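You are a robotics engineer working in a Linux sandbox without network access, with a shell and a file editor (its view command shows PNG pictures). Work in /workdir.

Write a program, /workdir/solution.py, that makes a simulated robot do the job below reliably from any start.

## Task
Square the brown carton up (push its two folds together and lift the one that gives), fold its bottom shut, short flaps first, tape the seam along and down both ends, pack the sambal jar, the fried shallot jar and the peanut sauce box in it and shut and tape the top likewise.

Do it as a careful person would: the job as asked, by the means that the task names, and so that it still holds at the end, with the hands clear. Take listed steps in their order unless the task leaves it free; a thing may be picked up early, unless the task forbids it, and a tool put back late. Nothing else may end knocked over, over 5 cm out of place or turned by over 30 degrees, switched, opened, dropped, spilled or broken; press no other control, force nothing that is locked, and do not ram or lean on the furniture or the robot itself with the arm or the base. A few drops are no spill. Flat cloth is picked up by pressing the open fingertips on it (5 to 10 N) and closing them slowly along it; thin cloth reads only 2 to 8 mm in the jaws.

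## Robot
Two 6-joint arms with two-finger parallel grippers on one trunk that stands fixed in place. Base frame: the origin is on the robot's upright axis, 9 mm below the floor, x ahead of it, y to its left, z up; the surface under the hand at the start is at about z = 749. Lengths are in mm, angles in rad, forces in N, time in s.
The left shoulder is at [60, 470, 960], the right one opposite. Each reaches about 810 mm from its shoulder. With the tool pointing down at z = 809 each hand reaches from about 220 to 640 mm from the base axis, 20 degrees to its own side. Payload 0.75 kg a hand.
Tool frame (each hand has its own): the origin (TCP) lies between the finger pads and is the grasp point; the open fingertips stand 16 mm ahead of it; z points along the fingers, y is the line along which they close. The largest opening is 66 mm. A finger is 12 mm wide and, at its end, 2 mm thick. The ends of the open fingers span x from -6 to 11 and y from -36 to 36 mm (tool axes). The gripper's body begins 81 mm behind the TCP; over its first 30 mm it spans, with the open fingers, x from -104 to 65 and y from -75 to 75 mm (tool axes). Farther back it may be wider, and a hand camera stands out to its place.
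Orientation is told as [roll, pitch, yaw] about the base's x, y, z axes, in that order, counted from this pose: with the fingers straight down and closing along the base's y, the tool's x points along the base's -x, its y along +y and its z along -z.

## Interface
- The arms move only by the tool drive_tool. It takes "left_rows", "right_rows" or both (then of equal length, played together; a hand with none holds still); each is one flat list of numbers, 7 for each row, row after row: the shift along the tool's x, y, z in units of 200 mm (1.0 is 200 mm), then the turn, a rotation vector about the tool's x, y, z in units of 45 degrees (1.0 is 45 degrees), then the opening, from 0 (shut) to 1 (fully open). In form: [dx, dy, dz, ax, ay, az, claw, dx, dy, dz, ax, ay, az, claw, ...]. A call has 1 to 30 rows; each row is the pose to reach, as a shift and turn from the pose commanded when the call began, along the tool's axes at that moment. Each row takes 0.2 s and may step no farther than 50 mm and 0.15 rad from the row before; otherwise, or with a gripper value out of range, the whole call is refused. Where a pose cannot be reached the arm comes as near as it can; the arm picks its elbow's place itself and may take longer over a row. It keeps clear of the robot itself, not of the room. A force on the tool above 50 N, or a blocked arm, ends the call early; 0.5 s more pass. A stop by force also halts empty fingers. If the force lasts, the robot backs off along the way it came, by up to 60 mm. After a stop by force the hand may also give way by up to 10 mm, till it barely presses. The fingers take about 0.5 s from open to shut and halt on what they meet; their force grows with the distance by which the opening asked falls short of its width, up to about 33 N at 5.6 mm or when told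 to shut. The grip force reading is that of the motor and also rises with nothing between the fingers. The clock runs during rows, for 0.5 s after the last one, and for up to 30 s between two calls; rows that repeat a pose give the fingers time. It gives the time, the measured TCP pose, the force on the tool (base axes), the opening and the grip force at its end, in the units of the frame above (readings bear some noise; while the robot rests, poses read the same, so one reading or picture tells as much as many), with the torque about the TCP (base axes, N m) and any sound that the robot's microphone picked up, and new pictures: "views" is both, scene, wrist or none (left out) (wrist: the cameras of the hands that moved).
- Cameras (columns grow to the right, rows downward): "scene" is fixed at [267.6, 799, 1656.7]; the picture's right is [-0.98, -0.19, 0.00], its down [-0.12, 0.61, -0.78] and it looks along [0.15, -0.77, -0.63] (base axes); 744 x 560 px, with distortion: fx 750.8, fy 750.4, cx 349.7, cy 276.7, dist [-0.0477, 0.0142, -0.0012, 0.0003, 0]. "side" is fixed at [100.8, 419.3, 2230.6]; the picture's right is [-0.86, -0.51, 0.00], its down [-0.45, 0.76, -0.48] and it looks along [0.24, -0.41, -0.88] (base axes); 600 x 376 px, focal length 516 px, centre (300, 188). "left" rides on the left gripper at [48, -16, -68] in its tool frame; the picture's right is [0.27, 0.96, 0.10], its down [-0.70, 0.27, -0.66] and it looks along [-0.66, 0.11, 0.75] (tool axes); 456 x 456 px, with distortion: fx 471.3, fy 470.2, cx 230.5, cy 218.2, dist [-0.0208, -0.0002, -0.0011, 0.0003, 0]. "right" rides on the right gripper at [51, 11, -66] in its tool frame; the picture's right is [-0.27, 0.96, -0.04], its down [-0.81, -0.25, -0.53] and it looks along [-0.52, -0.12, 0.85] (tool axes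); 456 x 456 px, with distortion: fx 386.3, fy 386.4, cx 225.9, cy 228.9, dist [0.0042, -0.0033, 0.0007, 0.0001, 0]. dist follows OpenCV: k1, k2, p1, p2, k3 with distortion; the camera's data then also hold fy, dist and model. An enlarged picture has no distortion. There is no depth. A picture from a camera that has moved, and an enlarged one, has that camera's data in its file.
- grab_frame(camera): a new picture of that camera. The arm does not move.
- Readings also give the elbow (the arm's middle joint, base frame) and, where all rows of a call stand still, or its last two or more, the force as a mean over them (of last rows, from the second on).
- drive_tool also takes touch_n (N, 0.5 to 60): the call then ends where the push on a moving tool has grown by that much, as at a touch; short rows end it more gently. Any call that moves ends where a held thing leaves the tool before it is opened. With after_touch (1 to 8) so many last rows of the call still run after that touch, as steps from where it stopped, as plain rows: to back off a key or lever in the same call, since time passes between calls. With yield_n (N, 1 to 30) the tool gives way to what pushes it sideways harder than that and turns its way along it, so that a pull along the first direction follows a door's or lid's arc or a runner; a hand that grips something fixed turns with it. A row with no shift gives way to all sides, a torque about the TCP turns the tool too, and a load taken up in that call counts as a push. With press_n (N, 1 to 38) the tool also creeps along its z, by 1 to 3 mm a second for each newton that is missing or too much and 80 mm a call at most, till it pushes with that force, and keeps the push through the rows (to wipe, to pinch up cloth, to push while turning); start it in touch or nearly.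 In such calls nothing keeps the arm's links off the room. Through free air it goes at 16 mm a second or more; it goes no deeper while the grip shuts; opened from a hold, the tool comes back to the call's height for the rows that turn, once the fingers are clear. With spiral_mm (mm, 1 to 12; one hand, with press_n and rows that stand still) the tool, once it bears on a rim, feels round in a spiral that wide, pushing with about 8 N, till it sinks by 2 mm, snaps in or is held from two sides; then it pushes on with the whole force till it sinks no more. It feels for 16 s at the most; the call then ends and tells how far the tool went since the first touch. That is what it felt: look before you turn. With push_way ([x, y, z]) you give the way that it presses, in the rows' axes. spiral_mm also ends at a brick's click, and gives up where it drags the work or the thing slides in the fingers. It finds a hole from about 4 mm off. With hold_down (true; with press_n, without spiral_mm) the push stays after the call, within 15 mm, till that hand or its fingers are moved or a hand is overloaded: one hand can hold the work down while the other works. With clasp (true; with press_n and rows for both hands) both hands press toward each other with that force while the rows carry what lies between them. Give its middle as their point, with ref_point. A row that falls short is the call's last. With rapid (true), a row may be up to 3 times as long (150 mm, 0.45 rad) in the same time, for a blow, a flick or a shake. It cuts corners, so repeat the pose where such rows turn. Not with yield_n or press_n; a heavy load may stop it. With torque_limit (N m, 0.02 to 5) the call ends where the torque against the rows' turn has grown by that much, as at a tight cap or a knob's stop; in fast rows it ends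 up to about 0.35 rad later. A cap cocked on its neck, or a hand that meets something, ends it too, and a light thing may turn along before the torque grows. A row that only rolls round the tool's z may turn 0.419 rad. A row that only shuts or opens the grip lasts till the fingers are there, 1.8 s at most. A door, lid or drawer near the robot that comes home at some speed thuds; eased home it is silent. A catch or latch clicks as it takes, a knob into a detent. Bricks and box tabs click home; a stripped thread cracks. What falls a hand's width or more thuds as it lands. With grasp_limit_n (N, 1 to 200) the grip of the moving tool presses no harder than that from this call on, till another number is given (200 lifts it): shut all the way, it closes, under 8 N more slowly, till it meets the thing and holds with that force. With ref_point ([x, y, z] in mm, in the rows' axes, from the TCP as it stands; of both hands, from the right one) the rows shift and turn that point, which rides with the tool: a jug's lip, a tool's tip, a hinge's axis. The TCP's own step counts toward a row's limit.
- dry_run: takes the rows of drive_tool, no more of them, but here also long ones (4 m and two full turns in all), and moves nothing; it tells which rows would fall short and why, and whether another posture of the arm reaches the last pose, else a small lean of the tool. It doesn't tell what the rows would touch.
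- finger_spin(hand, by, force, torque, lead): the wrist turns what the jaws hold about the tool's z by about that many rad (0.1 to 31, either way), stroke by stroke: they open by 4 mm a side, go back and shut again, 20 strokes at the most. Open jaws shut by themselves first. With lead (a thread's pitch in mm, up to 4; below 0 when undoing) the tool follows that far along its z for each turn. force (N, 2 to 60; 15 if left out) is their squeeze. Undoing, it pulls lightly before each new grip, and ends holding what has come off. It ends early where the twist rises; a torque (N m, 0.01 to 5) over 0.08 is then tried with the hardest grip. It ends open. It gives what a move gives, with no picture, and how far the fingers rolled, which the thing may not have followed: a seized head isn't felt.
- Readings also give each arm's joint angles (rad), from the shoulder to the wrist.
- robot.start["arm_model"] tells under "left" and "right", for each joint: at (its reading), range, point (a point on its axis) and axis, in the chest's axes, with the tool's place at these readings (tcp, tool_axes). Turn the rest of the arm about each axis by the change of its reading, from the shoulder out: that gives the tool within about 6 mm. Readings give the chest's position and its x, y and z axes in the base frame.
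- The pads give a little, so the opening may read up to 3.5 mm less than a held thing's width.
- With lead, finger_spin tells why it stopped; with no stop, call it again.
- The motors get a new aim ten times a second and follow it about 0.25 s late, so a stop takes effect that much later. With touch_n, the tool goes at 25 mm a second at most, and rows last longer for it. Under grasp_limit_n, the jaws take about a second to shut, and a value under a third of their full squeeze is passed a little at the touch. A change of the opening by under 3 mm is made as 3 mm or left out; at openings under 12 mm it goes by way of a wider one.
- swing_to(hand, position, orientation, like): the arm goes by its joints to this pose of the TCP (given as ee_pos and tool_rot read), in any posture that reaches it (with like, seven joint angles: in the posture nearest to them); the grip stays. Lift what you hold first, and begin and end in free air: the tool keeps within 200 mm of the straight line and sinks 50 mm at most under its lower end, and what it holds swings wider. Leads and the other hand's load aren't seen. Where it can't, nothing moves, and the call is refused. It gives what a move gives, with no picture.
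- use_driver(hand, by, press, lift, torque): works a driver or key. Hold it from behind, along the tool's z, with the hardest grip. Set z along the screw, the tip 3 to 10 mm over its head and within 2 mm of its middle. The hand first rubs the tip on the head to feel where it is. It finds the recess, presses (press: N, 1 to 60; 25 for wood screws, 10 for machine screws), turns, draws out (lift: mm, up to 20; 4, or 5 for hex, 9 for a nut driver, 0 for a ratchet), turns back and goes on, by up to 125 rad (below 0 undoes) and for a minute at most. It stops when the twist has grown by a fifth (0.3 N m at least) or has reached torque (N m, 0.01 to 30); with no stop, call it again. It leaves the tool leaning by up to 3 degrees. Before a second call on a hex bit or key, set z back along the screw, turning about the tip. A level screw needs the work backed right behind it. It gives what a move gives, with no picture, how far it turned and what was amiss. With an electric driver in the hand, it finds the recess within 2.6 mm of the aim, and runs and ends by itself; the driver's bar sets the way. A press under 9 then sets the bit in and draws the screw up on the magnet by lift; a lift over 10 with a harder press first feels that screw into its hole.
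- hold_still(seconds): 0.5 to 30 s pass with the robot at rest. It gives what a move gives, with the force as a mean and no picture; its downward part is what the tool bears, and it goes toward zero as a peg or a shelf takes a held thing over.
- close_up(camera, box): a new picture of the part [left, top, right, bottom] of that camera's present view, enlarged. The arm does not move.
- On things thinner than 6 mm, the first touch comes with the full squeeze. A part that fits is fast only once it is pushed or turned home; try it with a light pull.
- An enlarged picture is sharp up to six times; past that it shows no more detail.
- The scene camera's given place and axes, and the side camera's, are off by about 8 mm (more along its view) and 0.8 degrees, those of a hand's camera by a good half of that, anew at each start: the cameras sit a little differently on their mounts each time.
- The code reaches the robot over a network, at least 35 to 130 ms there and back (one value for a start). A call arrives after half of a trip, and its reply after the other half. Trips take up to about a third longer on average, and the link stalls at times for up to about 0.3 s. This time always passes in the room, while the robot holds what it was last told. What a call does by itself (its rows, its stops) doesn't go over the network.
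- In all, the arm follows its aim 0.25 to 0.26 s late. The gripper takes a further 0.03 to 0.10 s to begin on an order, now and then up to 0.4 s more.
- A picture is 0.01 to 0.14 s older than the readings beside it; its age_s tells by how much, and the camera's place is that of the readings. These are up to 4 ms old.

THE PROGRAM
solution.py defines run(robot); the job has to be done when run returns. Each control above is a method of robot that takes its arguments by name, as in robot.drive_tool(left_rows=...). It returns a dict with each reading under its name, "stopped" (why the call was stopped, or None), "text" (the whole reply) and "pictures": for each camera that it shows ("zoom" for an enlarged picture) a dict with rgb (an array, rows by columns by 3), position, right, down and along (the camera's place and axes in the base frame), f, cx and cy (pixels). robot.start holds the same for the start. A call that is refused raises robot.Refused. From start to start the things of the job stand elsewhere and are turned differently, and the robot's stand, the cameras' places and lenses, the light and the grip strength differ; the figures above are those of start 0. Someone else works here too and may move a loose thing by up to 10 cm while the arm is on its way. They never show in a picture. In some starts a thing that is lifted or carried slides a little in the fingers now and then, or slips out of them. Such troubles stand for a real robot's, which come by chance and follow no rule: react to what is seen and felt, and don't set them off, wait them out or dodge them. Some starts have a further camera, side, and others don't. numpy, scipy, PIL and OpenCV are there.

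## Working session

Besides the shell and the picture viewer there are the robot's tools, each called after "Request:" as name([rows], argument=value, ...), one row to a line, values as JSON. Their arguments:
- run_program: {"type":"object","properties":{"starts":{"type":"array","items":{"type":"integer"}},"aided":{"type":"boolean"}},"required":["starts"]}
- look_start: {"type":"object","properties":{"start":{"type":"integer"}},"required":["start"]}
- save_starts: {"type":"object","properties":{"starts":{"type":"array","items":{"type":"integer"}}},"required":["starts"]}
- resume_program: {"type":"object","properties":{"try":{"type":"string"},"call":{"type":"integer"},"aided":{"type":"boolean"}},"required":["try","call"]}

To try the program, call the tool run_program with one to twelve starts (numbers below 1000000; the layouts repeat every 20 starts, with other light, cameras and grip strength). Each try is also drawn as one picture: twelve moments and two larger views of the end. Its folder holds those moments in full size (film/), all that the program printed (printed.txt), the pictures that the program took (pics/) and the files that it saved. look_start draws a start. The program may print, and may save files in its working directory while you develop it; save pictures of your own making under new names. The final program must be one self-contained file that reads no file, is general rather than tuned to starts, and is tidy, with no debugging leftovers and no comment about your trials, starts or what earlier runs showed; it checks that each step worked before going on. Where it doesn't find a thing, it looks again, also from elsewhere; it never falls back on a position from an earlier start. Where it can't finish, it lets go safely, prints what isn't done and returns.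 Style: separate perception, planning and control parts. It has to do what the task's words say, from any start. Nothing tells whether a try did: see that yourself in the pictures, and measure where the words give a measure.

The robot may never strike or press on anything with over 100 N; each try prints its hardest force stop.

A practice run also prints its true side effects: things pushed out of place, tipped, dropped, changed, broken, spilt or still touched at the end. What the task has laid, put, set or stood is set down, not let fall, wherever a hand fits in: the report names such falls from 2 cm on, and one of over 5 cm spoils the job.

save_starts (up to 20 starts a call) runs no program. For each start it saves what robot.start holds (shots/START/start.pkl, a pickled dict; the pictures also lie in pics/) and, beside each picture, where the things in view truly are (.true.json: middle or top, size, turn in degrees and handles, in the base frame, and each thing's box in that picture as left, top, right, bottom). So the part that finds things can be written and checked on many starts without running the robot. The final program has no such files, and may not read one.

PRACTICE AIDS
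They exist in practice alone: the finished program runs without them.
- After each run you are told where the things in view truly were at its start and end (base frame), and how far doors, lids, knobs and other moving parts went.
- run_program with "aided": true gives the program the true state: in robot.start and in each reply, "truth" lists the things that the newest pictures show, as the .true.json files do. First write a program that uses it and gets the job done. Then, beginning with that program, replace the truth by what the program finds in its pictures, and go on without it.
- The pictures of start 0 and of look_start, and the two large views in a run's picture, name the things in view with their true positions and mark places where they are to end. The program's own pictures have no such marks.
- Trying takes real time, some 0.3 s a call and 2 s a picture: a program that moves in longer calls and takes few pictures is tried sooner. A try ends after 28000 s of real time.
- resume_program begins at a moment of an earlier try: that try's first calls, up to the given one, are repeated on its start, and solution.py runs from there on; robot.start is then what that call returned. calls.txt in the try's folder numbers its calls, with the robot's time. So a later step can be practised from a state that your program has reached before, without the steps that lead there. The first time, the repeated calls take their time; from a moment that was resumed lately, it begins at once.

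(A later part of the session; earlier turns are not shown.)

```bash
cd /workdir && cat src/j_job.py; cat src/dev.py exp/real.py; cat tmp/why.py tmp/states.txt
```

```text
# ======================================================================================
# The job
# ======================================================================================

class Job:
    TRIES = 6

    def __init__(self, robot):
        self.rig = Rig(robot)
        self.eyes = Eyes(self.rig)
        self.scene, self.skills = self.eyes.scene, Skills(self.rig, self.eyes)
        self.seams, self.nudge = 0, 0

    def steps(self):
        """Each step's name, the test that tells whether it is done, and what does it."""
        scene = self.scene
        return [("find the things", lambda: scene.corner is not None, self.survey),
                ("set the goods aside", lambda: not plan_parking(scene, self.rig.arms["left"]), self.set_goods_aside),
                ("square the carton up", lambda: abs(scene.carton.skew) < rad(14), self.square_up),
                ("stand it bottom up", lambda: scene.carton.standing(), self.turn_bottom_up),
                ("fold its bottom shut", lambda: scene.carton.folded(), self.fold),
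                ("tape its bottom", lambda: self.seams > 0, self.tape),
                ("stand it upright", lambda: scene.carton.shut(LOWER), self.turn_upright),
                ("open its top", lambda: scene.carton.flaps[UPPER, NEAR] < rad(-30), self.open_up),
                ("pack the jars and the box", lambda: not scene.loose_goods(), self.pack),
                ("fold its top shut", lambda: scene.carton.folded(), self.fold),
                ("tape its top", lambda: self.seams > 1, self.tape),
                ("put the tape gun back", lambda: close_to(scene.gun.pose, scene.gun_home, 25, 15), self.put_gun_back),
                ("take the hands clear", lambda: all(close_to(self.rig.tool(h), REST[h], 50, 30) for h in HANDS), self.stand_clear)]

    def achieve(self, name, done, act):
        self.nudge = 0
        for attempt in range(self.TRIES):
            if done():
                return
            try:
                act()
            except Trouble as trouble:
                print(f"Trying to {name}: {trouble}")
                self.nudge = NUDGES[attempt % len(NUDGES)] if isinstance(trouble, OutOfReach) else 0
                self.skills.back_off()
                if self.scene.corner is not None:
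                    self.eyes.review()
        require(done(), f"{self.TRIES} tries to {name} failed")

    def survey(self):
        for hand in HANDS:
            self.rig.restart(hand)
        self.eyes.survey()

    def set_goods_aside(self, *anyway):
        """Move the goods out of the work zone and to the left hand, which packs them."""
        scene, skills = self.scene, self.skills
        self.eyes.rest("right")
        for there in plan_parking(scene, self.rig.arms["left"], *anyway):
            plan = plan_carry(skills.space("left", there.name), scene.goods[there.name], there)
            for _ in range(3):
                if plan.rating < .12:
                    self.bring_nearer(there.name)
                    plan = plan_carry(skills.space("left", there.name), scene.goods[there.name], there)
            skills.carry(plan)
        self.eyes.find_goods()

    def bring_nearer(self, name):
        plan = plan_handover(self.scene, {h: self.skills.space(h, name) for h in HANDS}, self.scene.goods[name])
        if plan:
            self.eyes.rest(OTHER[plan.hand])
            self.skills.carry(plan)
        else:
            require(name == BOX, f"neither hand reaches the {name}")
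            self.skills.pull_box()
            self.eyes.find_box()
        self.eyes.rest("right")

    def set_gun_aside(self):
        """See to it that the gun lies on its plate, out of the work zone."""
        for _ in range(3):
            if self.scene.gun.quarters:
                self.skills.roll_gun()
                self.eyes.find_gun()
        require(not self.scene.gun.quarters, "the tape gun does not lie as it should")
        goal = plan_gun_aside(self.scene)
        if not close_to(goal, self.scene.gun.pose, 15, 10):
            self.skills.slide_gun(goal)
            self.eyes.find_gun()

    def bring_carton(self, place, distance=25, degrees=9):
        """See to it that the carton is near a place. If a hand has just failed to reach its work, move it a little anyway."""
        scene = self.scene
        self.set_gun_aside()
        goal = station(np.add(place, self.nudge), scene.table)
        for _ in range(4):
            if close_to(scene.carton.base(scene.table), goal, distance, degrees) and not (scene.carton.askew() or self.nudge):
                return
            self.nudge = 0
            if scene.carton.skew > rad(70):
                self.eyes.rest("left")
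                self.skills.drag_carton(goal)
            else:
                self.skills.shift_carton(goal @ inv(scene.carton.base(scene.table)) @ scene.carton.pose)
            self.eyes.find_carton()
        raise Trouble("the carton does not get to its place")

    def square_up(self):
        self.bring_carton(SQUARING)
        self.skills.square_carton()
        self.eyes.find_carton()

    def turn_bottom_up(self):
        self.skills.clasp_carton(station(FOLDING, self.scene.table + Carton.RIM), [-np.pi / 2], 40, (UP, 10 * Y))
        self.eyes.find_carton()

    def fold(self):
        self.bring_carton(FOLDING)
        self.skills.fold_flaps()
        self.eyes.find_carton()

    def tape(self):
        """Tape the upper seam, unless an attempt that was cut short has done so."""
        if not (self.scene.carton.shut(UPPER) and self.eyes.check_tape()):
            self.bring_carton(TAPING, 14, 4)
            heard_whole = self.skills.tape_seam()
            self.eyes.find_gun()
            self.eyes.find_carton()
            require(self.scene.carton.shut(UPPER), "the tape does not hold the flaps down")
            require(heard_whole or self.eyes.check_tape(), "the tape has a gap")
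        self.seams += 1

    def turn_upright(self):
        self.bring_carton(TAPING)
        goal = station(FOLDING, self.scene.table + Carton.OUTER[2]) @ spin(0, np.pi)
        self.skills.clasp_carton(goal, [np.pi, -np.pi], 40, (Y, -15 * UP))
        self.scene.carton = self.scene.carton.turned_over()
        self.eyes.find_carton()

    def open_up(self):
        self.bring_carton(FOLDING)
        self.skills.open_near_flap()
        self.eyes.find_carton()

    def pack(self):
        scene = self.scene
        for name in SLOTS:
            if name not in scene.packed:
                self.bring_carton(FOLDING)
                self.eyes.rest("right")
                good = scene.goods[name]
                plan = plan_packing(self.skills.space("left", name, opening=56), scene.carton, good)
                if plan.pick.rating > .05 and not good.fallen():
                    self.skills.carry(plan)
                    self.eyes.find_packed(name)
                elif not scene.carton.contains(good):
                    self.set_goods_aside(name)
                    return
                scene.packed.append(name)
                self.eyes.find_carton()

    def put_gun_back(self):
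        self.bring_carton(FOLDING)
        self.skills.slide_gun(self.scene.gun_home)
        self.eyes.find_gun()

    def stand_clear(self):
        self.eyes.rest(*HANDS)


def run(robot):
    job = Job(robot)
    steps = job.steps()
    try:
        while steps:
            job.achieve(*steps[0])
            del steps[0]
        print("Done: the carton is packed and taped shut.")
    except (Trouble, robot.Refused) as trouble:
        print(f"Giving up, as {trouble}. Not done: {', '.join(name for name, _, _ in steps)}.")
        with contextlib.suppress(Trouble, robot.Refused):
            job.skills.back_off()
            job.stand_clear()

# ---------------- development helpers ----------------
import pickle, time, sys, os, builtins, traceback, io
np.set_printoptions(precision=1, suppress=True, linewidth=200)
def print(*a,f='log.txt'):
    for name in {f,'trace.txt'}:
        with open(name,'a') as o: builtins.print(*a,file=o)
def ints(v): return '('+','.join(str(int(round(x))) for x in v)+')'
class Tap:
    """wraps the robot: counts calls, keeps the truth"""
    def __init__(s,robot,n=0):
        s._r=robot; s.n=n; s.truth={}; s.start=robot.start; s.Refused=robot.Refused; s.rig=None; s.K=None; s._note(robot.start)
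    def _note(s,r):
        for t in r.get('truth',[]): s.truth[t['name']]=dict(t,n=s.n)
        s.K=true_carton(s) or s.K
        odd=[l for l in r['text'].split('\n') if not l.startswith(('left_','right_','chest','time','stops so far','taken')) and 'joints allow' not in l and 'times; it has' not in l and l not in('heard: rip','heard: snap') and l]
        if odd: print('  !!',s.n,odd)
    def __getattr__(s,name):
        f=getattr(s._r,name)
        def call(**kw):
            s.n+=1; r=f(**kw); s._note(r)
            if s.rig and name in('drive_tool','hold_still'):
                s.rig.reading=r; st=[x for x in traceback.extract_stack() if x.name in SKILLS][-1:]
                o=f'[{s.n}] '+''.join(f'{x.name[:6]}:{x.lineno} ' for x in st)+cstate(s)
                for h in HANDS:
                    if h+'_rows' in kw: o+=f" |{h[0]} e{ints(s.rig.lag(h))} p{ints(s.rig.drives[h].push)} o{s.rig.opening(h):.0f}"+(f" tw{deg(s.rig.twist(h)):.0f} F{r[h+'_finger_force']:.0f}" if s.rig.drives[h].held is not None else '')
                if s.rig.drives['right'].held is not None and len(s.rig.drives['right'].held)>5: o+=gstate(s)
                print(o,r.get('heard') or '',f='trace.txt')
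            return r
        return call
SKILLS=[n for n in vars(Skills) if n not in('begin','begin_at_carton','space')]
def fresh(tap): return {k[13:]:t for k,t in tap.truth.items() if k.startswith('brown carton') and t['n']==tap.n}
def true_carton(tap):
    """Carton with z toward its top; None if too little is in view"""
    T=fresh(tap); A={k[13:]:t for k,t in tap.truth.items() if k.startswith('brown carton')}
    ws=sorted([(t['n'],rad(90-(180-t['now'] if k=='back wall' else t['now']))) for k,t in A.items() if k.endswith('wall')]); sk=ws[-1][1] if ws else rad(88)
    sn,cs=np.sin(sk),np.cos(sk)
    loc={'front':(0,71.8),'back':(140*sn,70-140*cs-1.8),'left':(-100+70*sn-1.8*cs,70-70*cs-1.8*sn),'right':(100+70*sn+1.8*cs,70-70*cs+1.8*sn)}; P,Q=[],[]
    for k,t in T.items():
        w=k.split()
        if k=='': P.append((0,71.8,0)); Q.append(t['centre'])
        elif w[-1]=='wall': P.append((*loc[w[0]],0)); Q.append(t['centre'])
        elif w[-1]=='flap': P.append((*loc[w[0]],(48 if w[0] in('front','back') else 44.2)*(1 if w[1]=='top' else -1))); Q.append(t['pivot'])
    P,Q=np.array(P,float),np.array(Q,float)
    if len(P)<3 or np.linalg.svd(P-P.mean(0))[1][1]<15:
        c=T.get('')
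        return Carton.lying(planar(*c['centre'][:2],c['centre'][2]-1.8,rad(c['yaw'])),sk) if c and c['centre'][2]-c['foot_top_z'][0]<5 else None
    R=Rotation.align_vectors(Q-Q.mean(0),P-P.mean(0))[0].as_matrix()
    fl=rad([[A.get(f'{s} {e} flap',{'now':0})['now'] for s in('right','front','left','back')] for e in('top','bottom')])
    K=Carton(frame(R,Q.mean(0)-R@P.mean(0)),fl)
    if R[2,2]<.7: K=K.turned_over(); K.skew=sk
    return K
def cstate(tap):
    K=tap.K
    if K is None: return 'C?'
    return f'C{ints(K.pose[:3,3])} y{deg(heading(K.pose[:,0])):.0f} t{deg(np.arccos(np.clip(K.pose[2,2],-1,1))):.0f} s{deg(K.skew):.0f} f{ints(deg(K.flaps[0]))}'
def true_gun_in_hand(tap):
    g=tap.truth.get('red tape gun')
    if not g or g['n']!=tap.n: return None
    G=tap.rig.tool('right')@inv(Gun.GRASP); c=apply(inv(G),g['centre']); d=c-apply(inv(G),g['handles'][0])
    a=heading(d)-heading((93,18.5)); b=-np.arctan2(d[2],93)
    return shift(c)@spin(2,a)@spin(1,b)@shift(0,0,-29),deg([a,b])
def gstate(tap):
    K=tap.K; D=true_gun_in_hand(tap); G=tap.rig.tool('right')@inv(Gun.GRASP); V=inv(K.pose) if K else np.eye(4)
    return f' rigid{ints(apply(V@G,Gun.ROLLER))}'+(f' true{ints(apply(V@G@D[0],Gun.ROLLER))} tw{ints(D[1])}' if D else '')
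def save_view(v,name,points=(),scale=1):
    im=v.rgb[...,::-1].copy()
    if len(points): im[v.room==0]=im[v.room==0]*.7+np.array([60,0,0])
    if scale!=1: im=cv2.resize(im,None,fx=scale,fy=scale,interpolation=cv2.INTER_CUBIC)
    for P,col in zip(points,((255,0,0),(0,255,0),(0,0,255))):
        for a in (v.project(P)+.5)*scale-.5:
            if np.abs(a).max()<5000: cv2.circle(im,tuple(np.round(a).astype(int)),1,col,-1)
    cv2.imwrite(name+'.png',im)
class Pk(pickle.Pickler):
    def persistent_id(s,o):
        if isinstance(o,type) and globals().get(o.__name__) is o and o.__module__==Rig.__module__: return o.__name__
        if isinstance(o,Tap): return '*robot'
class Un(pickle.Unpickler):
    def persistent_load(s,p): return s.robot if p=='*robot' else globals()[p]
def keep(name,obj):
    with open(name+'.pkl','wb') as f: Pk(f).dump(obj)
def fetch(path,robot=None):
    u=Un(open(path,'rb')); u.robot=robot; return u.load()
GOODS=('fried shallot jar','sambal jar','peanut sauce box')
def things(tap):
    return ' '.join(f"{n.split()[-2][:4]}{ints(t['centre'])}t{t['tilt']}" for n,t in tap.truth.items() if n in GOODS+('red tape gun',))
def _vget(s): return {k:v for k,v in vars(s).items() if k not in('colour','room','cache')}|{'clear':np.packbits(s.room>0,1)}
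def _vset(s,d):
    clear=np.unpackbits(d.pop('clear'),1)[:,:d['rgb'].shape[1]]; T=d['told']
    View.__init__(s,dict(rgb=d['rgb'],f=1,cx=1,cy=1,right=T[:3,0],down=T[:3,1],along=T[:3,2],position=T[:3,3]),d['camera']); vars(s).update(d); s.set_clear(clear)
View.__getstate__=_vget; View.__setstate__=_vset
def note(eyes,kind,V,*more):
    tap=eyes.rig.robot; keep(f'see{tap.n:03}_{kind}',dict(views=V,scene=eyes.scene,off=getattr(eyes,'off',np.eye(4)),truth=tap.truth,true=tap.K,more=more,n=tap.n))
def terr(eyes,t):
    tap=eyes.rig.robot; off=getattr(eyes,'off',np.eye(4))
    if t is None: return 'NONE'
    if not tap.truth: return ints(t.pose[:3,3])
    if isinstance(t,Carton): K=tap.K; return f'e{ints((t.pose-off@K.pose)[:3,3])} y{deg(wrap(heading(t.pose[:,0])-heading(K.pose[:,0]))):.0f} s{deg(t.skew-K.skew):.0f} f{ints(deg(t.flaps[0]-K.flaps[0]))}'
    return min((ints(t.pose[:2,3]-apply(off,g['centre'])[:2]) for n,g in tap.truth.items() if n in GOODS+('red tape gun',)),key=lambda s:norm(vec(*eval(s))))
def spy(eyes):
    G=globals(); tap=eyes.rig.robot; last=[0]; su=surest
    def s2(sight,things,enough): r=su(sight,things,enough); last[0]=max([sight.agreement(t) for t in things]+[0]); return r
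    G['surest']=s2
    fr=find_roller
    def fr2(v,g):
        r=fr(v,g); D=true_gun_in_hand(tap); note(eyes,'roller',[v],g,D); print(f'  [{tap.n}] roller',r,D and ints(apply(D[0],Gun.ROLLER)-Gun.ROLLER),f='see.txt'); return r
    G['find_roller']=fr2
    def wrapf(name):
        f=G[name]
        def g(*a,**k):
            a=(*a,*k.values())
            V=a[0].views if name=='find_near' else a[1] if name=='calibrate' else a[0]; t0=time.process_time()
            if name not in('find_jars','find_box','find_gun') or eyes.scene.corner is not None: note(eyes,name[5:],V,*(a[1:] if name!='calibrate' else (a[0],a[2])),*([a[0].others] if name=='find_near' else []))
            r=f(*a); dt=time.process_time()-t0; cams=''.join(v.camera[0 if v.camera in HANDS else 1] for v in V)
            if name=='calibrate':
                if tap.truth: eyes.off=shift(r[0][:3,3]-(tap.K.base(tap.truth['sambal jar']['foot_top_z'][0])@shift(70,0,0))[:3,3])
                print('calibrated',len(r[1]),len(V),ints(getattr(eyes,'off',np.eye(4))[:3,3]))
            elif name!='find_fixtures': print(f'  [{tap.n}] {name} {cams} {type(a[1]).__name__[:4]} {last[0]:.2f}',[terr(eyes,t) for t in (r if isinstance(r,list) else [r])],f'{dt:.0f}s',f='see.txt')
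            return r
        G[name]=g
    for name in('calibrate','find_near','find_jars','find_box','find_gun','find_carton','find_fixtures'): wrapf(name)
def run(robot):
    tap=Tap(robot)
    if RESUME: job,i,tap.n,T=min((fetch('/workdir/runs/'+p,tap) for p in RESUME.split(',')),key=lambda s:abs(s[0].rig.reading['time']-robot.start['time'])+norm(vec(*s[0].rig.reading['left_ee_pos'])-robot.start['left_ee_pos'])); tap.truth={**T,**{k:dict(t,n=tap.n) for k,t in tap.truth.items()}}; job.rig.reading=robot.start; tap.K=tap.K or job.scene.carton
    else: job,i=Job(tap),0
    tap.rig=job.rig; spy(job.eyes)
    for i,(name,done,act) in list(enumerate(job.steps()))[i:STOP]:
        t0=time.time(); n0=tap.n; s0=len(job.rig.sounds)
        def logged():
            keep(f'state{tap.n}',(job,i,tap.n,tap.truth))
            try: act()
            except Trouble as e: print(f'  @{tap.n}',[(f.name,f.lineno) for f in traceback.extract_tb(e.__traceback__)[2:5]],cstate(tap)); raise
        try: job.achieve(name,done,logged)
        except Exception as e:
            print(f'{n0}-{tap.n} {name} FAILED',repr(e),[(f.name,f.lineno) for f in traceback.extract_tb(e.__traceback__)[2:]],cstate(tap)); keep('fail',(job,i,tap.n,tap.truth))
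            for c in job.eyes.cameras.wide: tap.grab_frame(camera=c)
            return
        S=job.rig.sounds
        print(f'{n0}-{tap.n} {act.__name__} {time.time()-t0:.0f}s',cstate(tap) if 1<i<11 else '',things(tap) if i in(8,) else '',f"rips {S.count('rip')} snaps {S.count('snap')}" if 'tape its' in name else '')
__name__='x'; exec(open('/workdir/tmp/mock.py').read())
def refix(job,run):
    d=fetch(glob.glob(f'/workdir/runs/{run}/see*fixtures.pkl')[-1]); job.scene.fixtures=find_fixtures(d['views'],*d['more'])
LOG=[]; _br=best_reach
def best_reach(space,ways,room=20.):
    r=_br(space,ways,room); LOG.append((space,r,[f.name for f in traceback.extract_stack()[-4:-1]])); return r
def why(space,r,st):
    if r.posture is None: print(st,space.arm.hand,'no posture',ints(r.poses[0][:3,3]),ints(r.poses[-1][:3,3])); return
    path=space.arm.follow(r.posture,r.poses[1:],30.); C=space.clearances(path); i,j=np.unravel_index(C.argmin(),C.shape); c,rr=space.arm.spheres(path,space.opening,space.held)
    b=min(space.boxes,key=lambda b:b.distance(c[i,j]))
    print(st,space.arm.hand,f'{r.rating:.2f} leeway {space.arm.leeway(path).min():.2f} clear {C.min():.0f} at {i}/{len(path)} sphere',ints(c[i,j]),rr[j],'tool',ints(apply(inv(space.arm.tool(path[i])),c[i,j])),'box',ints(b.pose[:3,3]),ints(b.half),round(b.distance(c[i,j])-rr[j]))
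if len(sys.argv)>1:
  for path in sys.argv[2:]:
    job,i,n,T=fetch('/workdir/runs/'+path,R())
    if glob.glob('/workdir/runs/'+path.split('/')[0]+'/see*fixtures.pkl'): refix(job,path.split('/')[0])
    LOG.clear(); m=mock(job,i); print(path,m,[(g.name[:4],ints(g.pose[:2,3]),round(deg(heading(g.pose[:,0])))) for g in job.scene.goods.values()])
    if m!='ok':
        for x in LOG[-int(sys.argv[1]):]: why(*x)
070_start20/state60.pkl 056_start1/state58.pkl 056_start2/state60.pkl 067_start43/state60.pkl 070_start4/state59.pkl 062_start25/state61.pkl 070_start6/state59.pkl 070_start27/state61.pkl 062_start28/state62.pkl 062_start29/state57.pkl 067_start10/state62.pkl 070_start31/state59.pkl 070_start32/state61.pkl 070_start13/state59.pkl 062_start34/state60.pkl 067_start15/state59.pkl 067_start56/state60.pkl 070_start17/state61.pkl 070_start18/state60.pkl 070_start19/state61.pkl 
```

```bash
cd /workdir && cat src/e2_wire.py; cat tmp/t2.py tmp/ed.py tmp/r1.py; cat tmp/mock.py
```

```text
# ======================================================================================
# Perception: finding things by their edges
# ======================================================================================

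def placed(pose, edges):
    """Edges are rows of a point, a tangent and the outward normals of the two faces that meet there."""
    edges = edges @ pose[:3, :3].T
    edges[:, 0] += pose[:3, 3]
    return edges


@functools.cache
def cube_edges(counts):
    axes, rows = np.eye(3), []
    for i, a, b in itertools.product(range(3), (-1, 1), (-1, 1)):
        first, second = a * axes[i - 1], b * axes[i - 2]
        rows += [[first + second + t * axes[i], axes[i], first, second] for t in np.linspace(-1, 1, 2 * counts[i] + 1)[1::2]]
    return np.array(rows)


def box_edges(box, counts):
    edges = cube_edges(tuple(counts)).copy()
    edges[:, 0] *= box.half
    return placed(box.pose, edges)


def ring_edges(pose, centre, radius, count, top=True):
    """The rim of an upright cylinder's top, or else of its foot."""
    out = spin(2, np.arange(count) * 2 * np.pi / count)[:, :3, 0]
    return placed(pose, np.stack([centre + radius * out, np.cross(UP, out), out, 0 * out + UP if top else out], 1))


def flank_edges(pose, radius, heights):
    """Lines up a cylinder's side, of which those on its outline show."""
    out, left, right = (spin(2, rad(np.arange(0, 360, 20) + turn))[:, :3, 0] for turn in (0, 10, -10))
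    return placed(pose, np.concatenate([np.stack([z * UP + radius * out, 0 * out + UP, left, right], 1) for z in heights]))


class Wire:
    """Points on a thing's edges."""

    def __init__(self, thing):
        pose, self.solids = thing.pose, []
        if isinstance(thing, Carton):
            self.solids = thing.panels()
            parts = [box_edges(panel, (panel.half / 7).astype(int)) for panel in self.solids]
            for end, side in np.argwhere(np.abs(thing.flaps) < .4):      # an unbent crease hardly shows
                flap = 4 + 4 * end + side
                for part, sign in ((parts[side], 1), (parts[flap], -1)):
                    part[(sign * part[:, 2:] @ self.solids[flap].pose[:3, 2]).max(1) > .7, 2:] = 0
            for flap in (4 + FAR, 4 + NEAR) if thing.shut(UPPER) else ():  # the tape's edges show instead of the seam
                tip = self.solids[flap].pose[:3, 2]
                parts[flap][(parts[flap][:, 2:] @ tip).max(1) > .7, 0] -= Gun.TAPE / 2 * tip
        elif isinstance(thing, Gun):
            self.solids = [Box(pose @ shift(Gun.ROLL + 29 * UP), vec(45, 45, 23))]
            parts = [ring_edges(pose, Gun.ROLL + 54 * UP, Gun.ROLL_RADIUS, 36),
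                     ring_edges(pose @ shift(Gun.ROLL + 5 * UP) @ spin(1, np.pi), 0, Gun.ROLL_RADIUS, 36)[2:17],
                     ring_edges(pose, Gun.ROLL + 55 * UP, 37, 28),
                     ring_edges(pose, Gun.ROLLER + 26 * UP, Gun.ROLLER_RADIUS, 10),
                     placed(pose, box_edges(Gun.HANDLE, (14, 2, 2)))]
        elif thing.round:
            lid, height = thing.LID * thing.size[0] / 2, thing.size[2]
            parts = [ring_edges(pose, height * UP, lid, 32), ring_edges(pose, (height - 13.5) * UP, lid, 20, top=False)]
            if thing.fallen():
                parts += [flank_edges(pose, lid, height - vec(3, 6, 9, 12)),
                          flank_edges(pose, thing.size[0] / 2, height * np.linspace(.15, .55, 5))]
        else:
            parts = [box_edges(thing.box(), (10, 6, 4))]
        edges = np.concatenate(parts)
        self.points, self.tangents, self.faces = edges[:, 0], edges[:, 1], edges[:, 2:]

    def seen(self, view, others=()):
        """Which points neither the thing itself nor some other boxes hide."""
        facing = np.einsum("nfk,nk->nf", self.faces, unit(view.eye - self.points))
        bend = norm(self.faces[:, 0] - self.faces[:, 1])
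        seen = np.where((bend > .1) & (bend < .5), facing.prod(1) < 0, facing.max(1) > .1)
        for box in (*self.solids, *others):
            seen &= ~box.hides(self.points + .4 * self.faces.sum(1), view.eye)
        return seen


def moved(thing, x, y, yaw):
    return replace(thing, pose=shift(x, y, 0) @ about(thing.pose[:3, 3], yaw * UP) @ thing.pose)


def shows_turn(thing):
    return not isinstance(thing, Good) or not thing.round or thing.fallen()


class Sight:
    """Some views of a place, in which things are looked for. Boxes round other things may be given."""

    def __init__(self, views, place, others=()):
        self.views, self.others, self.fields = views, others, {}
        self.pixels = [norm(view.eye - place) / view.focal[0] for view in views]

    def _field(self, index, cell):
        if (index, cell) not in self.fields:
            view, scale = self.views[index], min(1, self.pixels[index] / cell)
            tones, room = (cv2.resize(image, None, fx=scale, fy=scale, interpolation=cv2.INTER_AREA)
                           for image in (view.tones(.5), np.float32(view.room > 1)))
            self.fields[index, cell] = edge_directions(tones, room > .99, .9), scale
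        return self.fields[index, cell]

    def _likeness(self, index, wire, cell, offsets, every=1):
        """For each offset of a wire, how much of it lies on edges of a view, at a coarseness (mm)."""
        view = self.views[index]
        seen = np.flatnonzero(wire.seen(view, self.others))[::every]
        if not len(seen):
            return np.zeros(len(offsets))
        x, y = view.outline(wire.points[seen], wire.tangents[seen])[1].T
        directions, scale = self._field(index, cell)
        found = sample(directions, (view.project(wire.points[seen] + offsets[:, None]) + .5) * scale - .5)
        return (found * np.c_[x * x - y * y, 2 * x * y]).sum((1, 2))

    def likeness(self, thing, cell, toll=0.):
        """How much of a thing's edges the views have, less a toll for each edge point that they should show."""
        wire = Wire(thing)
        return sum(self._likeness(index, wire, cell, np.zeros((1, 3)))[0] - toll * self._shown(index, wire)
                   for index in range(len(self.views)))

    def _shown(self, index, wire):
        return (wire.seen(self.views[index], self.others) & self.views[index].shows(wire.points, 4)).sum()

    def agreement(self, thing):
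        """How well (up to 1) a thing's edges lie on those of the views; little, if few of them are shown."""
        wire, total, shown = Wire(thing), 0, 0
        for index, view in enumerate(self.views):
            slack = np.array(list(itertools.product((-1.2, 0, 1.2), repeat=2))) @ view.pose[:3, :2].T
            total += self._likeness(index, wire, 1.2, slack).max()
            shown += self._shown(index, wire)
        return total / max(shown, 24)

    def candidates(self, thing, half, yaws, cell, count):
        """The likeliest places for a thing within some half widths of where it is, turned by one of some angles."""
        offsets = Plan(np.zeros(3), half, 1.5 * cell).points.reshape(-1, 3)
        wires = [Wire(moved(thing, 0, 0, yaw)) for yaw in yaws]
        scores = np.array([sum(self._likeness(index, wire, cell, offsets, 1 + len(wire.points) // 400)
                               for index in range(len(self.views))) for wire in wires])
        best, found = scores.max(0), []
        for _ in range(count):
            k = best.argmax()
            found.append(moved(thing, *offsets[k, :2], yaws[scores[:, k].argmax()]))
            best[norm(offsets - offsets[k]) < 5 * cell] = -np.inf
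        return found

    def fit(self, make, doubt, reaches=(6, 4, 2.5, 2)):
        """The thing, made from unknowns with some doubt about zero, whose edges lie best on those of the views.

        Each view may be off by a little on its own.
        """
        count, scale = len(doubt), np.r_[doubt, [1.5] * 2 * len(self.views)]
        unknowns = 0 * scale

        def shifted(points, v):
            return [points + view.pose[:3, :2] @ step for view, step in zip(self.views, v[count:].reshape(-1, 2))]

        def misses(v):
            each = zip(found, shifted(Wire(make(v[:count])).points, v), self.pixels)
            return np.concatenate([edges.misses(points) * min(1, pixel / .7) for edges, points, pixel in each])

        for reach in reaches:
            wire = Wire(make(unknowns[:count]))
            found = [Edges(view, points, wire.tangents, max(2, round(reach / pixel)), wire.seen(view, self.others))
                     for view, points, pixel in zip(self.views, shifted(wire.points, unknowns), self.pixels)]
            tight = np.r_[doubt, scale[count:] * min(1, (2.5 / reach) ** 3)]
            unknowns, _ = solve(misses, unknowns, tight, reach / 4, mean=0 * scale, rounds=1)
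        return make(unknowns[:count])


def surest(sight, things, enough):
    """The thing that agrees best with the views, or None if it does not agree well enough."""
    score, thing = max(((sight.agreement(thing), thing) for thing in things), key=lambda pair: pair[0], default=(0, None))
    return thing if score > enough else None


def redness(views, jar):
    lid = apply(jar.pose, (jar.size[2] - 5) * UP)
    return np.median([sample(view.tones(2), view.project(lid))[1] for view in views if view.shows(lid)] or [0])


def fit_good(sight, good, doubt=3.):
    """A good fitted to the views, with some doubt (mm) about its size."""
    def make(v):
        wider = good.size * [1, 1, 0] * v[3] / good.size[1]
        return replace(moved(good, v[0], v[1], v[2] * shows_turn(good)), size=good.size + wider + v[4] * UP)
    return sight.fit(make, vec(10, 10, .2, doubt, doubt), (4, 3, 2, 2))


def find_jars(views, place, half, fallen=False):
    """Jars within some half widths of a place on the table, the surest first; if asked, those on their sides too."""
    sight, found = Sight(views, place), []
    for height in (70, 80, 75):
        jar = Good("jar", shift(place), vec(54, 54, height), True)
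        found += [fit_good(sight, there) for there in sight.candidates(jar, half, [0], 2.6, 4)]
    for rough in sight.candidates(jar.toppled(), half, rad(np.arange(0, 360, 12)), 3, 6) if fallen else ():
        found.append(fit_good(sight, sight.candidates(rough, (24, 24), rad(np.arange(-20, 21, 4)), 1.6, 1)[0], 1.5))
    jars = []
    for score, jar in sorted(((sight.agreement(jar), jar) for jar in found), key=lambda pair: -pair[0]):
        if score > (.7 if jar.fallen() else .58) and all(gap(jar.box().pose, other.box().pose)[0] > 45 for other in jars):
            jars.append(jar)
    return jars


def find_colour(views, place, half, matches):
    """Where within some half widths of a place on the table the views show most of a colour, given as a test of tints."""
    plan, amount = Plan(place + 25 * UP, half, 5.), 0
    for view in views:
        _, red, yellow = np.moveaxis(view.tones(1), -1, 0)
        mask = np.float32(matches(red, yellow) & (view.room > 0))
        amount = amount + np.sqrt(cv2.GaussianBlur(plan.draw(view, mask), (0, 0), 5))
    return plan.points.reshape(-1, 3)[np.argmax(amount)] - 25 * UP


def find_box(views, place, half):
    """The green box within some half widths of a place on the table, or None."""
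    place = find_colour(views, place, half, lambda red, yellow: (red < -.25) & (yellow > 0))
    sight, found = Sight(views, place), []
    box = Good(BOX, shift(place), vec(85, 50, 40), False)
    for rough in sight.candidates(box, (36, 36), rad(np.arange(0, 180, 6)), 3, 2):
        for wider, higher in itertools.product((.94, 1, 1.06), (.95, 1.05)):
            sized = replace(rough, size=box.size * [wider, wider, higher])
            found.append(fit_good(sight, sight.candidates(sized, (12, 12), rad([-3, 0, 3]), 2, 1)[0]))
    return surest(sight, found, .6)


def fit_gun(sight, gun):
    def make(v):
        return moved(replace(gun, pose=gun.pose @ about(Gun.ROLL, v[3] * (gun.quarters == 1) * UP)), *v[:3])
    return sight.fit(make, vec(10, 10, .1, .1))


def find_gun(views, place, half):
    """The tape gun, found by its roll within some half widths of a place on the table, or None."""
    plan = Plan(place + 55 * UP, half, 3.)
    rims = np.concatenate([ring_edges(np.eye(4), 0, radius, 48) for radius in (37, Gun.ROLL_RADIUS)])
    _, roll, _ = plan.match(sum(plan.edge_field(view, 3) for view in views), edge_pattern(rims[:, 0], rims[:, 1]), [0])
    sight = Sight(views, roll[:3, 3])
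    guns = [Gun(roll @ spin(2, yaw) @ shift(-Gun.ROLL - 55 * UP)) for yaw in rad(np.arange(0, 360, 2))]
    return surest(sight, [fit_gun(sight, max(guns, key=lambda gun: sight.likeness(gun, 3)))], .65)


def find_fallen_gun(views, place, half):
    """The tape gun however it rests, found by its red handle within some half widths of a place on the table, or None."""
    place = find_colour(views, place, half, lambda red, yellow: red > .4 + np.maximum(yellow, .4))
    sight, found = Sight(views, place), []
    for gun in Gun.rests(shift(place)):
        for rough in sight.candidates(gun, (170, 170), rad(np.arange(0, 360, 5)), 5, 1 if gun.quarters == 1 else 3):
            found.append(fit_gun(sight, sight.candidates(rough, (9, 9), rad([-2, 0, 2]), 2, 1)[0]))
    return surest(sight, found, .65)


def find_roller(view, gun):
    """How far a hanging gun's roller is off along the gun's x and z, by the tape round it as seen from ahead; or None."""
    down, across = np.mgrid[-50:51, -75:76]
    points = apply(gun.pose, Gun.ROLLER + np.dstack([down, 0 * down, across]))
    warmth, shown = sample(view.tones(1) @ WARMTH, view.project(points)), view.shows(points)
    if not shown.any():
        return None
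    tape = np.sign(warmth - np.percentile(warmth[shown], [40, 95]).mean()) * shown
    band = np.where((np.abs(across) <= Gun.TAPE / 2) & (down <= Gun.ROLLER_RADIUS), 1, -1)[25:-25, 40:-40]
    _, score, _, (column, row) = cv2.minMaxLoc(cv2.matchTemplate(np.float32(tape), np.float32(band), cv2.TM_CCORR))
    return vec(row - 25, 0, column - 40) if score > .5 * band.size else None


def fit_carton(sight, carton):
    """The carton fitted to the views: its place and, as far as they are free, its skew and its upper flaps."""
    def make(v):
        return replace(moved(carton, *v[:3]), skew=carton.skew + v[3], flaps=carton.flaps + [v[4:], np.zeros(4)])
    stiff = carton.skew > rad(80) or carton.shut(UPPER)
    return sight.fit(make, np.r_[10, 10, .1, vec(.05, .1, .1, .1, .1) * (.02 if stiff else 1)], (7, 5, 3, 2, 2))


def reshaped(sight, carton):
    """The carton in the shape that suits the views best: lying, with any skew; standing, with its upper flaps at any angle."""
    def best(shapes):
        return max([carton, *shapes], key=lambda shape: sight.likeness(shape, 2, .15) + 8 * (shape is carton))

    if not carton.standing():
        return best(replace(carton, skew=skew) for skew in rad(np.arange(-44, 90, 3)))
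    for side in (FAR, NEAR, 0, 2):
        this = np.outer([1, 0], np.arange(4) == side)
        carton = best(replace(carton, flaps=np.where(this, angle, carton.flaps)) for angle in rad(np.arange(-90, 91, 5)))
    return carton


def find_carton(views, guesses, others):
    """The carton at or near one of some guesses of its state, or None."""
    sight = Sight(views, guesses[0].bounds().pose[:3, 3], others)

    def search(shapes, half, yaws, count):
        return [fit_carton(sight, sight.candidates(rough, (6, 6), rad([-1.5, 0, 1.5]), 2, 1)[0])
                for shape in shapes for rough in sight.candidates(shape, (half, half), rad(yaws), 4, count)]

    found = search(guesses, 12, np.arange(-6, 7, 2), 1)
    if not surest(sight, found, .5):
        skewed = [replace(guesses[-1], skew=skew) for skew in rad(np.arange(-15, 80, 15)) if guesses[-1].flaps.max() < rad(60)]
        found += search(guesses + skewed, 120, np.arange(-30, 31, 3), 2)
    if not surest(sight, found, .35):
        found += search(guesses, 240, np.arange(-88, 90, 4), 2)
    return surest(sight, [fit_carton(sight, reshaped(sight, max(found, key=sight.agreement)))], .37)


def tape_contrast(views, carton):
    """Along the upper seam and down both ends, how much warmer the tape's way looks than the board beside it."""
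    x, _, z = Carton.OUTER
    places = [(vec(along_seam, 0, z), UP) for along_seam in range(-90, 91, 20)]
    places += [(vec(end * x, 0, height), end * X) for end in (-1, 1) for height in (40, 24, 8)]
    points, normals = np.swapaxes(places, 0, 1)
    points, contrast = apply(carton.pose, points + np.multiply.outer([[-12, 12], [-42, 42]], Y)[:, :, None]), 0
    for view in views:
        tape, board = sample(view.tones(2) @ WARMTH, view.project(points)).mean(1)
        facing = (unit(view.eye - points[0, 0]) * (normals @ carton.pose[:3, :3].T)).sum(1) > .2
        contrast = np.maximum(contrast, (tape - board) * (facing & view.shows(points).all((0, 1))))
    return contrast


def find_near(sight, thing):
    """A thing of known size and shape within a centimetre or so of where it is thought to be, or None."""
    rough = sight.candidates(thing, (15, 15), rad([-4, -2, 0, 2, 4]) if shows_turn(thing) else [0], 2, 2)
    doubt = vec(10, 10, .1 if shows_turn(thing) else 1e-4)
    return surest(sight, [sight.fit(lambda v: moved(there, *v), doubt, (4, 3, 2, 2)) for there in rough], .44)
exec(open('/workdir/tmp/off.py').read()); import glob
def tgood(d,n):
    t=d['truth'][n]; return Good(n,d['off']@planar(*t['centre'][:2],t['foot_top_z'][0],rad(t['yaw'])*('box' in n)),vec(*t['size']),'jar' in n)
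def tgun(d):
    t=d['truth']['red tape gun']; return Gun(d['off']@planar(*t['centre'][:2],t['foot_top_z'][0],rad(t['yaw'])))
def err(a,b,per=2*np.pi): return f"({a.pose[0,3]-b.pose[0,3]:.1f},{a.pose[1,3]-b.pose[1,3]:.1f},{deg(wrap(heading(a.pose[:,0])-heading(b.pose[:,0]),per)):.1f})"
def crop(v,things,size=300,others=()):
    W=[Wire(t) for t in things]; px=v.project(W[0].points); lo,hi=px.min(0),px.max(0); c=(lo+hi)/2; h=(hi-lo).max()*.62; k=size/(2*h)
    im=cv2.warpAffine(v.rgb[...,::-1].copy(),np.array([[k,0,size/2-k*c[0]],[0,k,size/2-k*c[1]]]),(size,size),flags=cv2.INTER_CUBIC)
    for w,col in zip(W,((255,0,0),(0,255,0))):
        for a in (v.project(w.points[w.seen(v,others)&v.shows(w.points)])-c)*k+size/2: cv2.circle(im,tuple(np.round(a).astype(int)),1,col,-1)
    return im
def sheet(ims,cols,name='/workdir/tmp/v.png'):
    ims=ims+[0*ims[0]]*(-len(ims)%cols); cv2.imwrite(name,np.vstack([np.hstack(ims[i:i+cols]) for i in range(0,len(ims),cols)]))
def tcart(d):
    K=d['true']; K=replace(K,pose=d['off']@K.pose); b=K.base(d['scene'].table)
    return Carton.lying(b,K.skew) if K.pose[2,2]<.7 else Carton(b@shift(0,0,50 if K.pose[2,3]-b[2,3]<80 else Carton.RIM),K.flaps,K.skew)
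def planpic(V,z,corner,boxes,cell=3.):
    plan=Plan(vec(500,-150,z),(350,800),cell); st=np.array([np.where(v.shows(plan.points)[...,None],plan.draw(v,v.rgb).astype(float),np.nan) for v in V])
    import warnings; warnings.simplefilter('ignore'); im=np.nan_to_num(np.nanmean(st,0)).astype(np.uint8)[...,::-1].copy()
    px=lambda P:np.int32((np.array(P)[:,:2]-plan.points[0,0,:2])/cell)
    cv2.polylines(im,[px(apply(corner,[(600,0,0),(0,0,0),(0,-1300,0)]))],False,(0,255,0))
    for b in boxes: cv2.polylines(im,[px(b.corners()[[0,2,6,4]])],True,(255,0,0)); cv2.putText(im,str(int(2*b.half[2])),tuple(px([b.pose[:3,3]])[0]),0,.4,(255,0,0))
    return im
def sub(p,a,b,n=1):
    p='/workdir/src/'+p+'.py' if '/' not in p else p; s=open(p).read(); assert s.count(a)>=1,(p,a); open(p,'w').write(s.replace(a,b) if n==0 else s.replace(a,b,n))
def cut(p,a,b,new):
    p='/workdir/src/'+p+'.py'; s=open(p).read(); i=s.index(a); j=s.index(b,i) if b else len(s); open(p,'w').write(s[:i]+new+s[j:])
exec(open('/workdir/tmp/t2.py').read())
ims=[]
for p in sorted(glob.glob('/workdir/runs/0[67]*/see*roller.pkl')):
    try: d=fetch(p)
    except Exception as e: continue
    v=d['views'][0]; g,D=d['more']
    if not D: continue
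    t=apply(D[0],Gun.ROLLER)-Gun.ROLLER; r=find_roller(v,g)
    bad=r is None or abs(r[0]-t[0])>4 or abs(r[2]-t[2])>7
    if bad:
        print(p[14:],r,ints(t))
        down, across = np.mgrid[-70:61:.5, -75:76:.5]
        points = apply(g.pose, Gun.ROLLER + np.dstack([down, 0 * down, across]))
        im=np.ascontiguousarray(sample(v.rgb,v.project(points))[...,::-1]); im[~v.shows(points)]//=2
        for q,c in((r,(255,0,0)),(t,(0,255,0))):
            if q is not None:
                for z in(-24,24): cv2.circle(im,(int(2*(q[2]+z+75)),int(2*(q[0]+12+70))),3,c,-1)
        cv2.putText(im,p[14:33],(2,12),0,.45,(0,255,255)); ims.append(im)
sheet(ims,5)
"""offline dry run with a perfect robot and a world that follows the plans: python3 tmp/mock.py RUN/stateN.pkl ..."""
exec(open('/workdir/tmp/t2.py').read()); os.chdir('/tmp/mock')
Rig.joints=lambda s,h: s.drives[h].goal
Rig.opening=lambda s,h: s.drives[h].claw*66 or s.w.get(h,0)
def _grip(s,h,force=200): s.drives[h].claw=0; s.w[h]=21 if force==200 else 44; return s.w[h]
def _open(s,h,o): s.drives[h].claw=o/66; s.w[h]=0
Rig.restart=lambda *a,**k:None; Rig.grip=_grip; Rig.open=_open; Rig.w={}
Rig.lag=lambda s,h: vec(0,0,4*('depth' in sys._getframe(1).f_locals))
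class R:
    Refused=KeyError
    def __getattr__(s,n): return lambda **k: dict(stopped=None,text='',heard='rip')
Eyes._confirm=lambda s,n,t,v:t
for n in('find_box','find_jars','find_gun','find_packed','find_carton'): setattr(Eyes,n,lambda *a:None)
Eyes.check_hold=lambda s,*a:Gun.GRASP
Eyes._overview=lambda *a:[]; Cameras.take=lambda *a:None
RETRY=os.environ.get("RETRY")
def mock(job,a=0,b=None):
    for name,done,act in job.steps()[a:b]:
        try:
            job.nudge=0
            if RETRY: job.achieve(name,done,act)
            for k in range(4):
                if not done(): act()
            assert done()
        except Exception as e: return f'FAIL {name} {e!r} {[(f.name,f.lineno) for f in traceback.extract_tb(e.__traceback__)[1:]]}'
    return 'ok'
if __name__=='__main__':
  for path in sys.argv[1:]:
    job,i,n,T=fetch('/workdir/runs/'+path,R()); t0=time.time(); print(path,mock(job,i),round(time.time()-t0))
```

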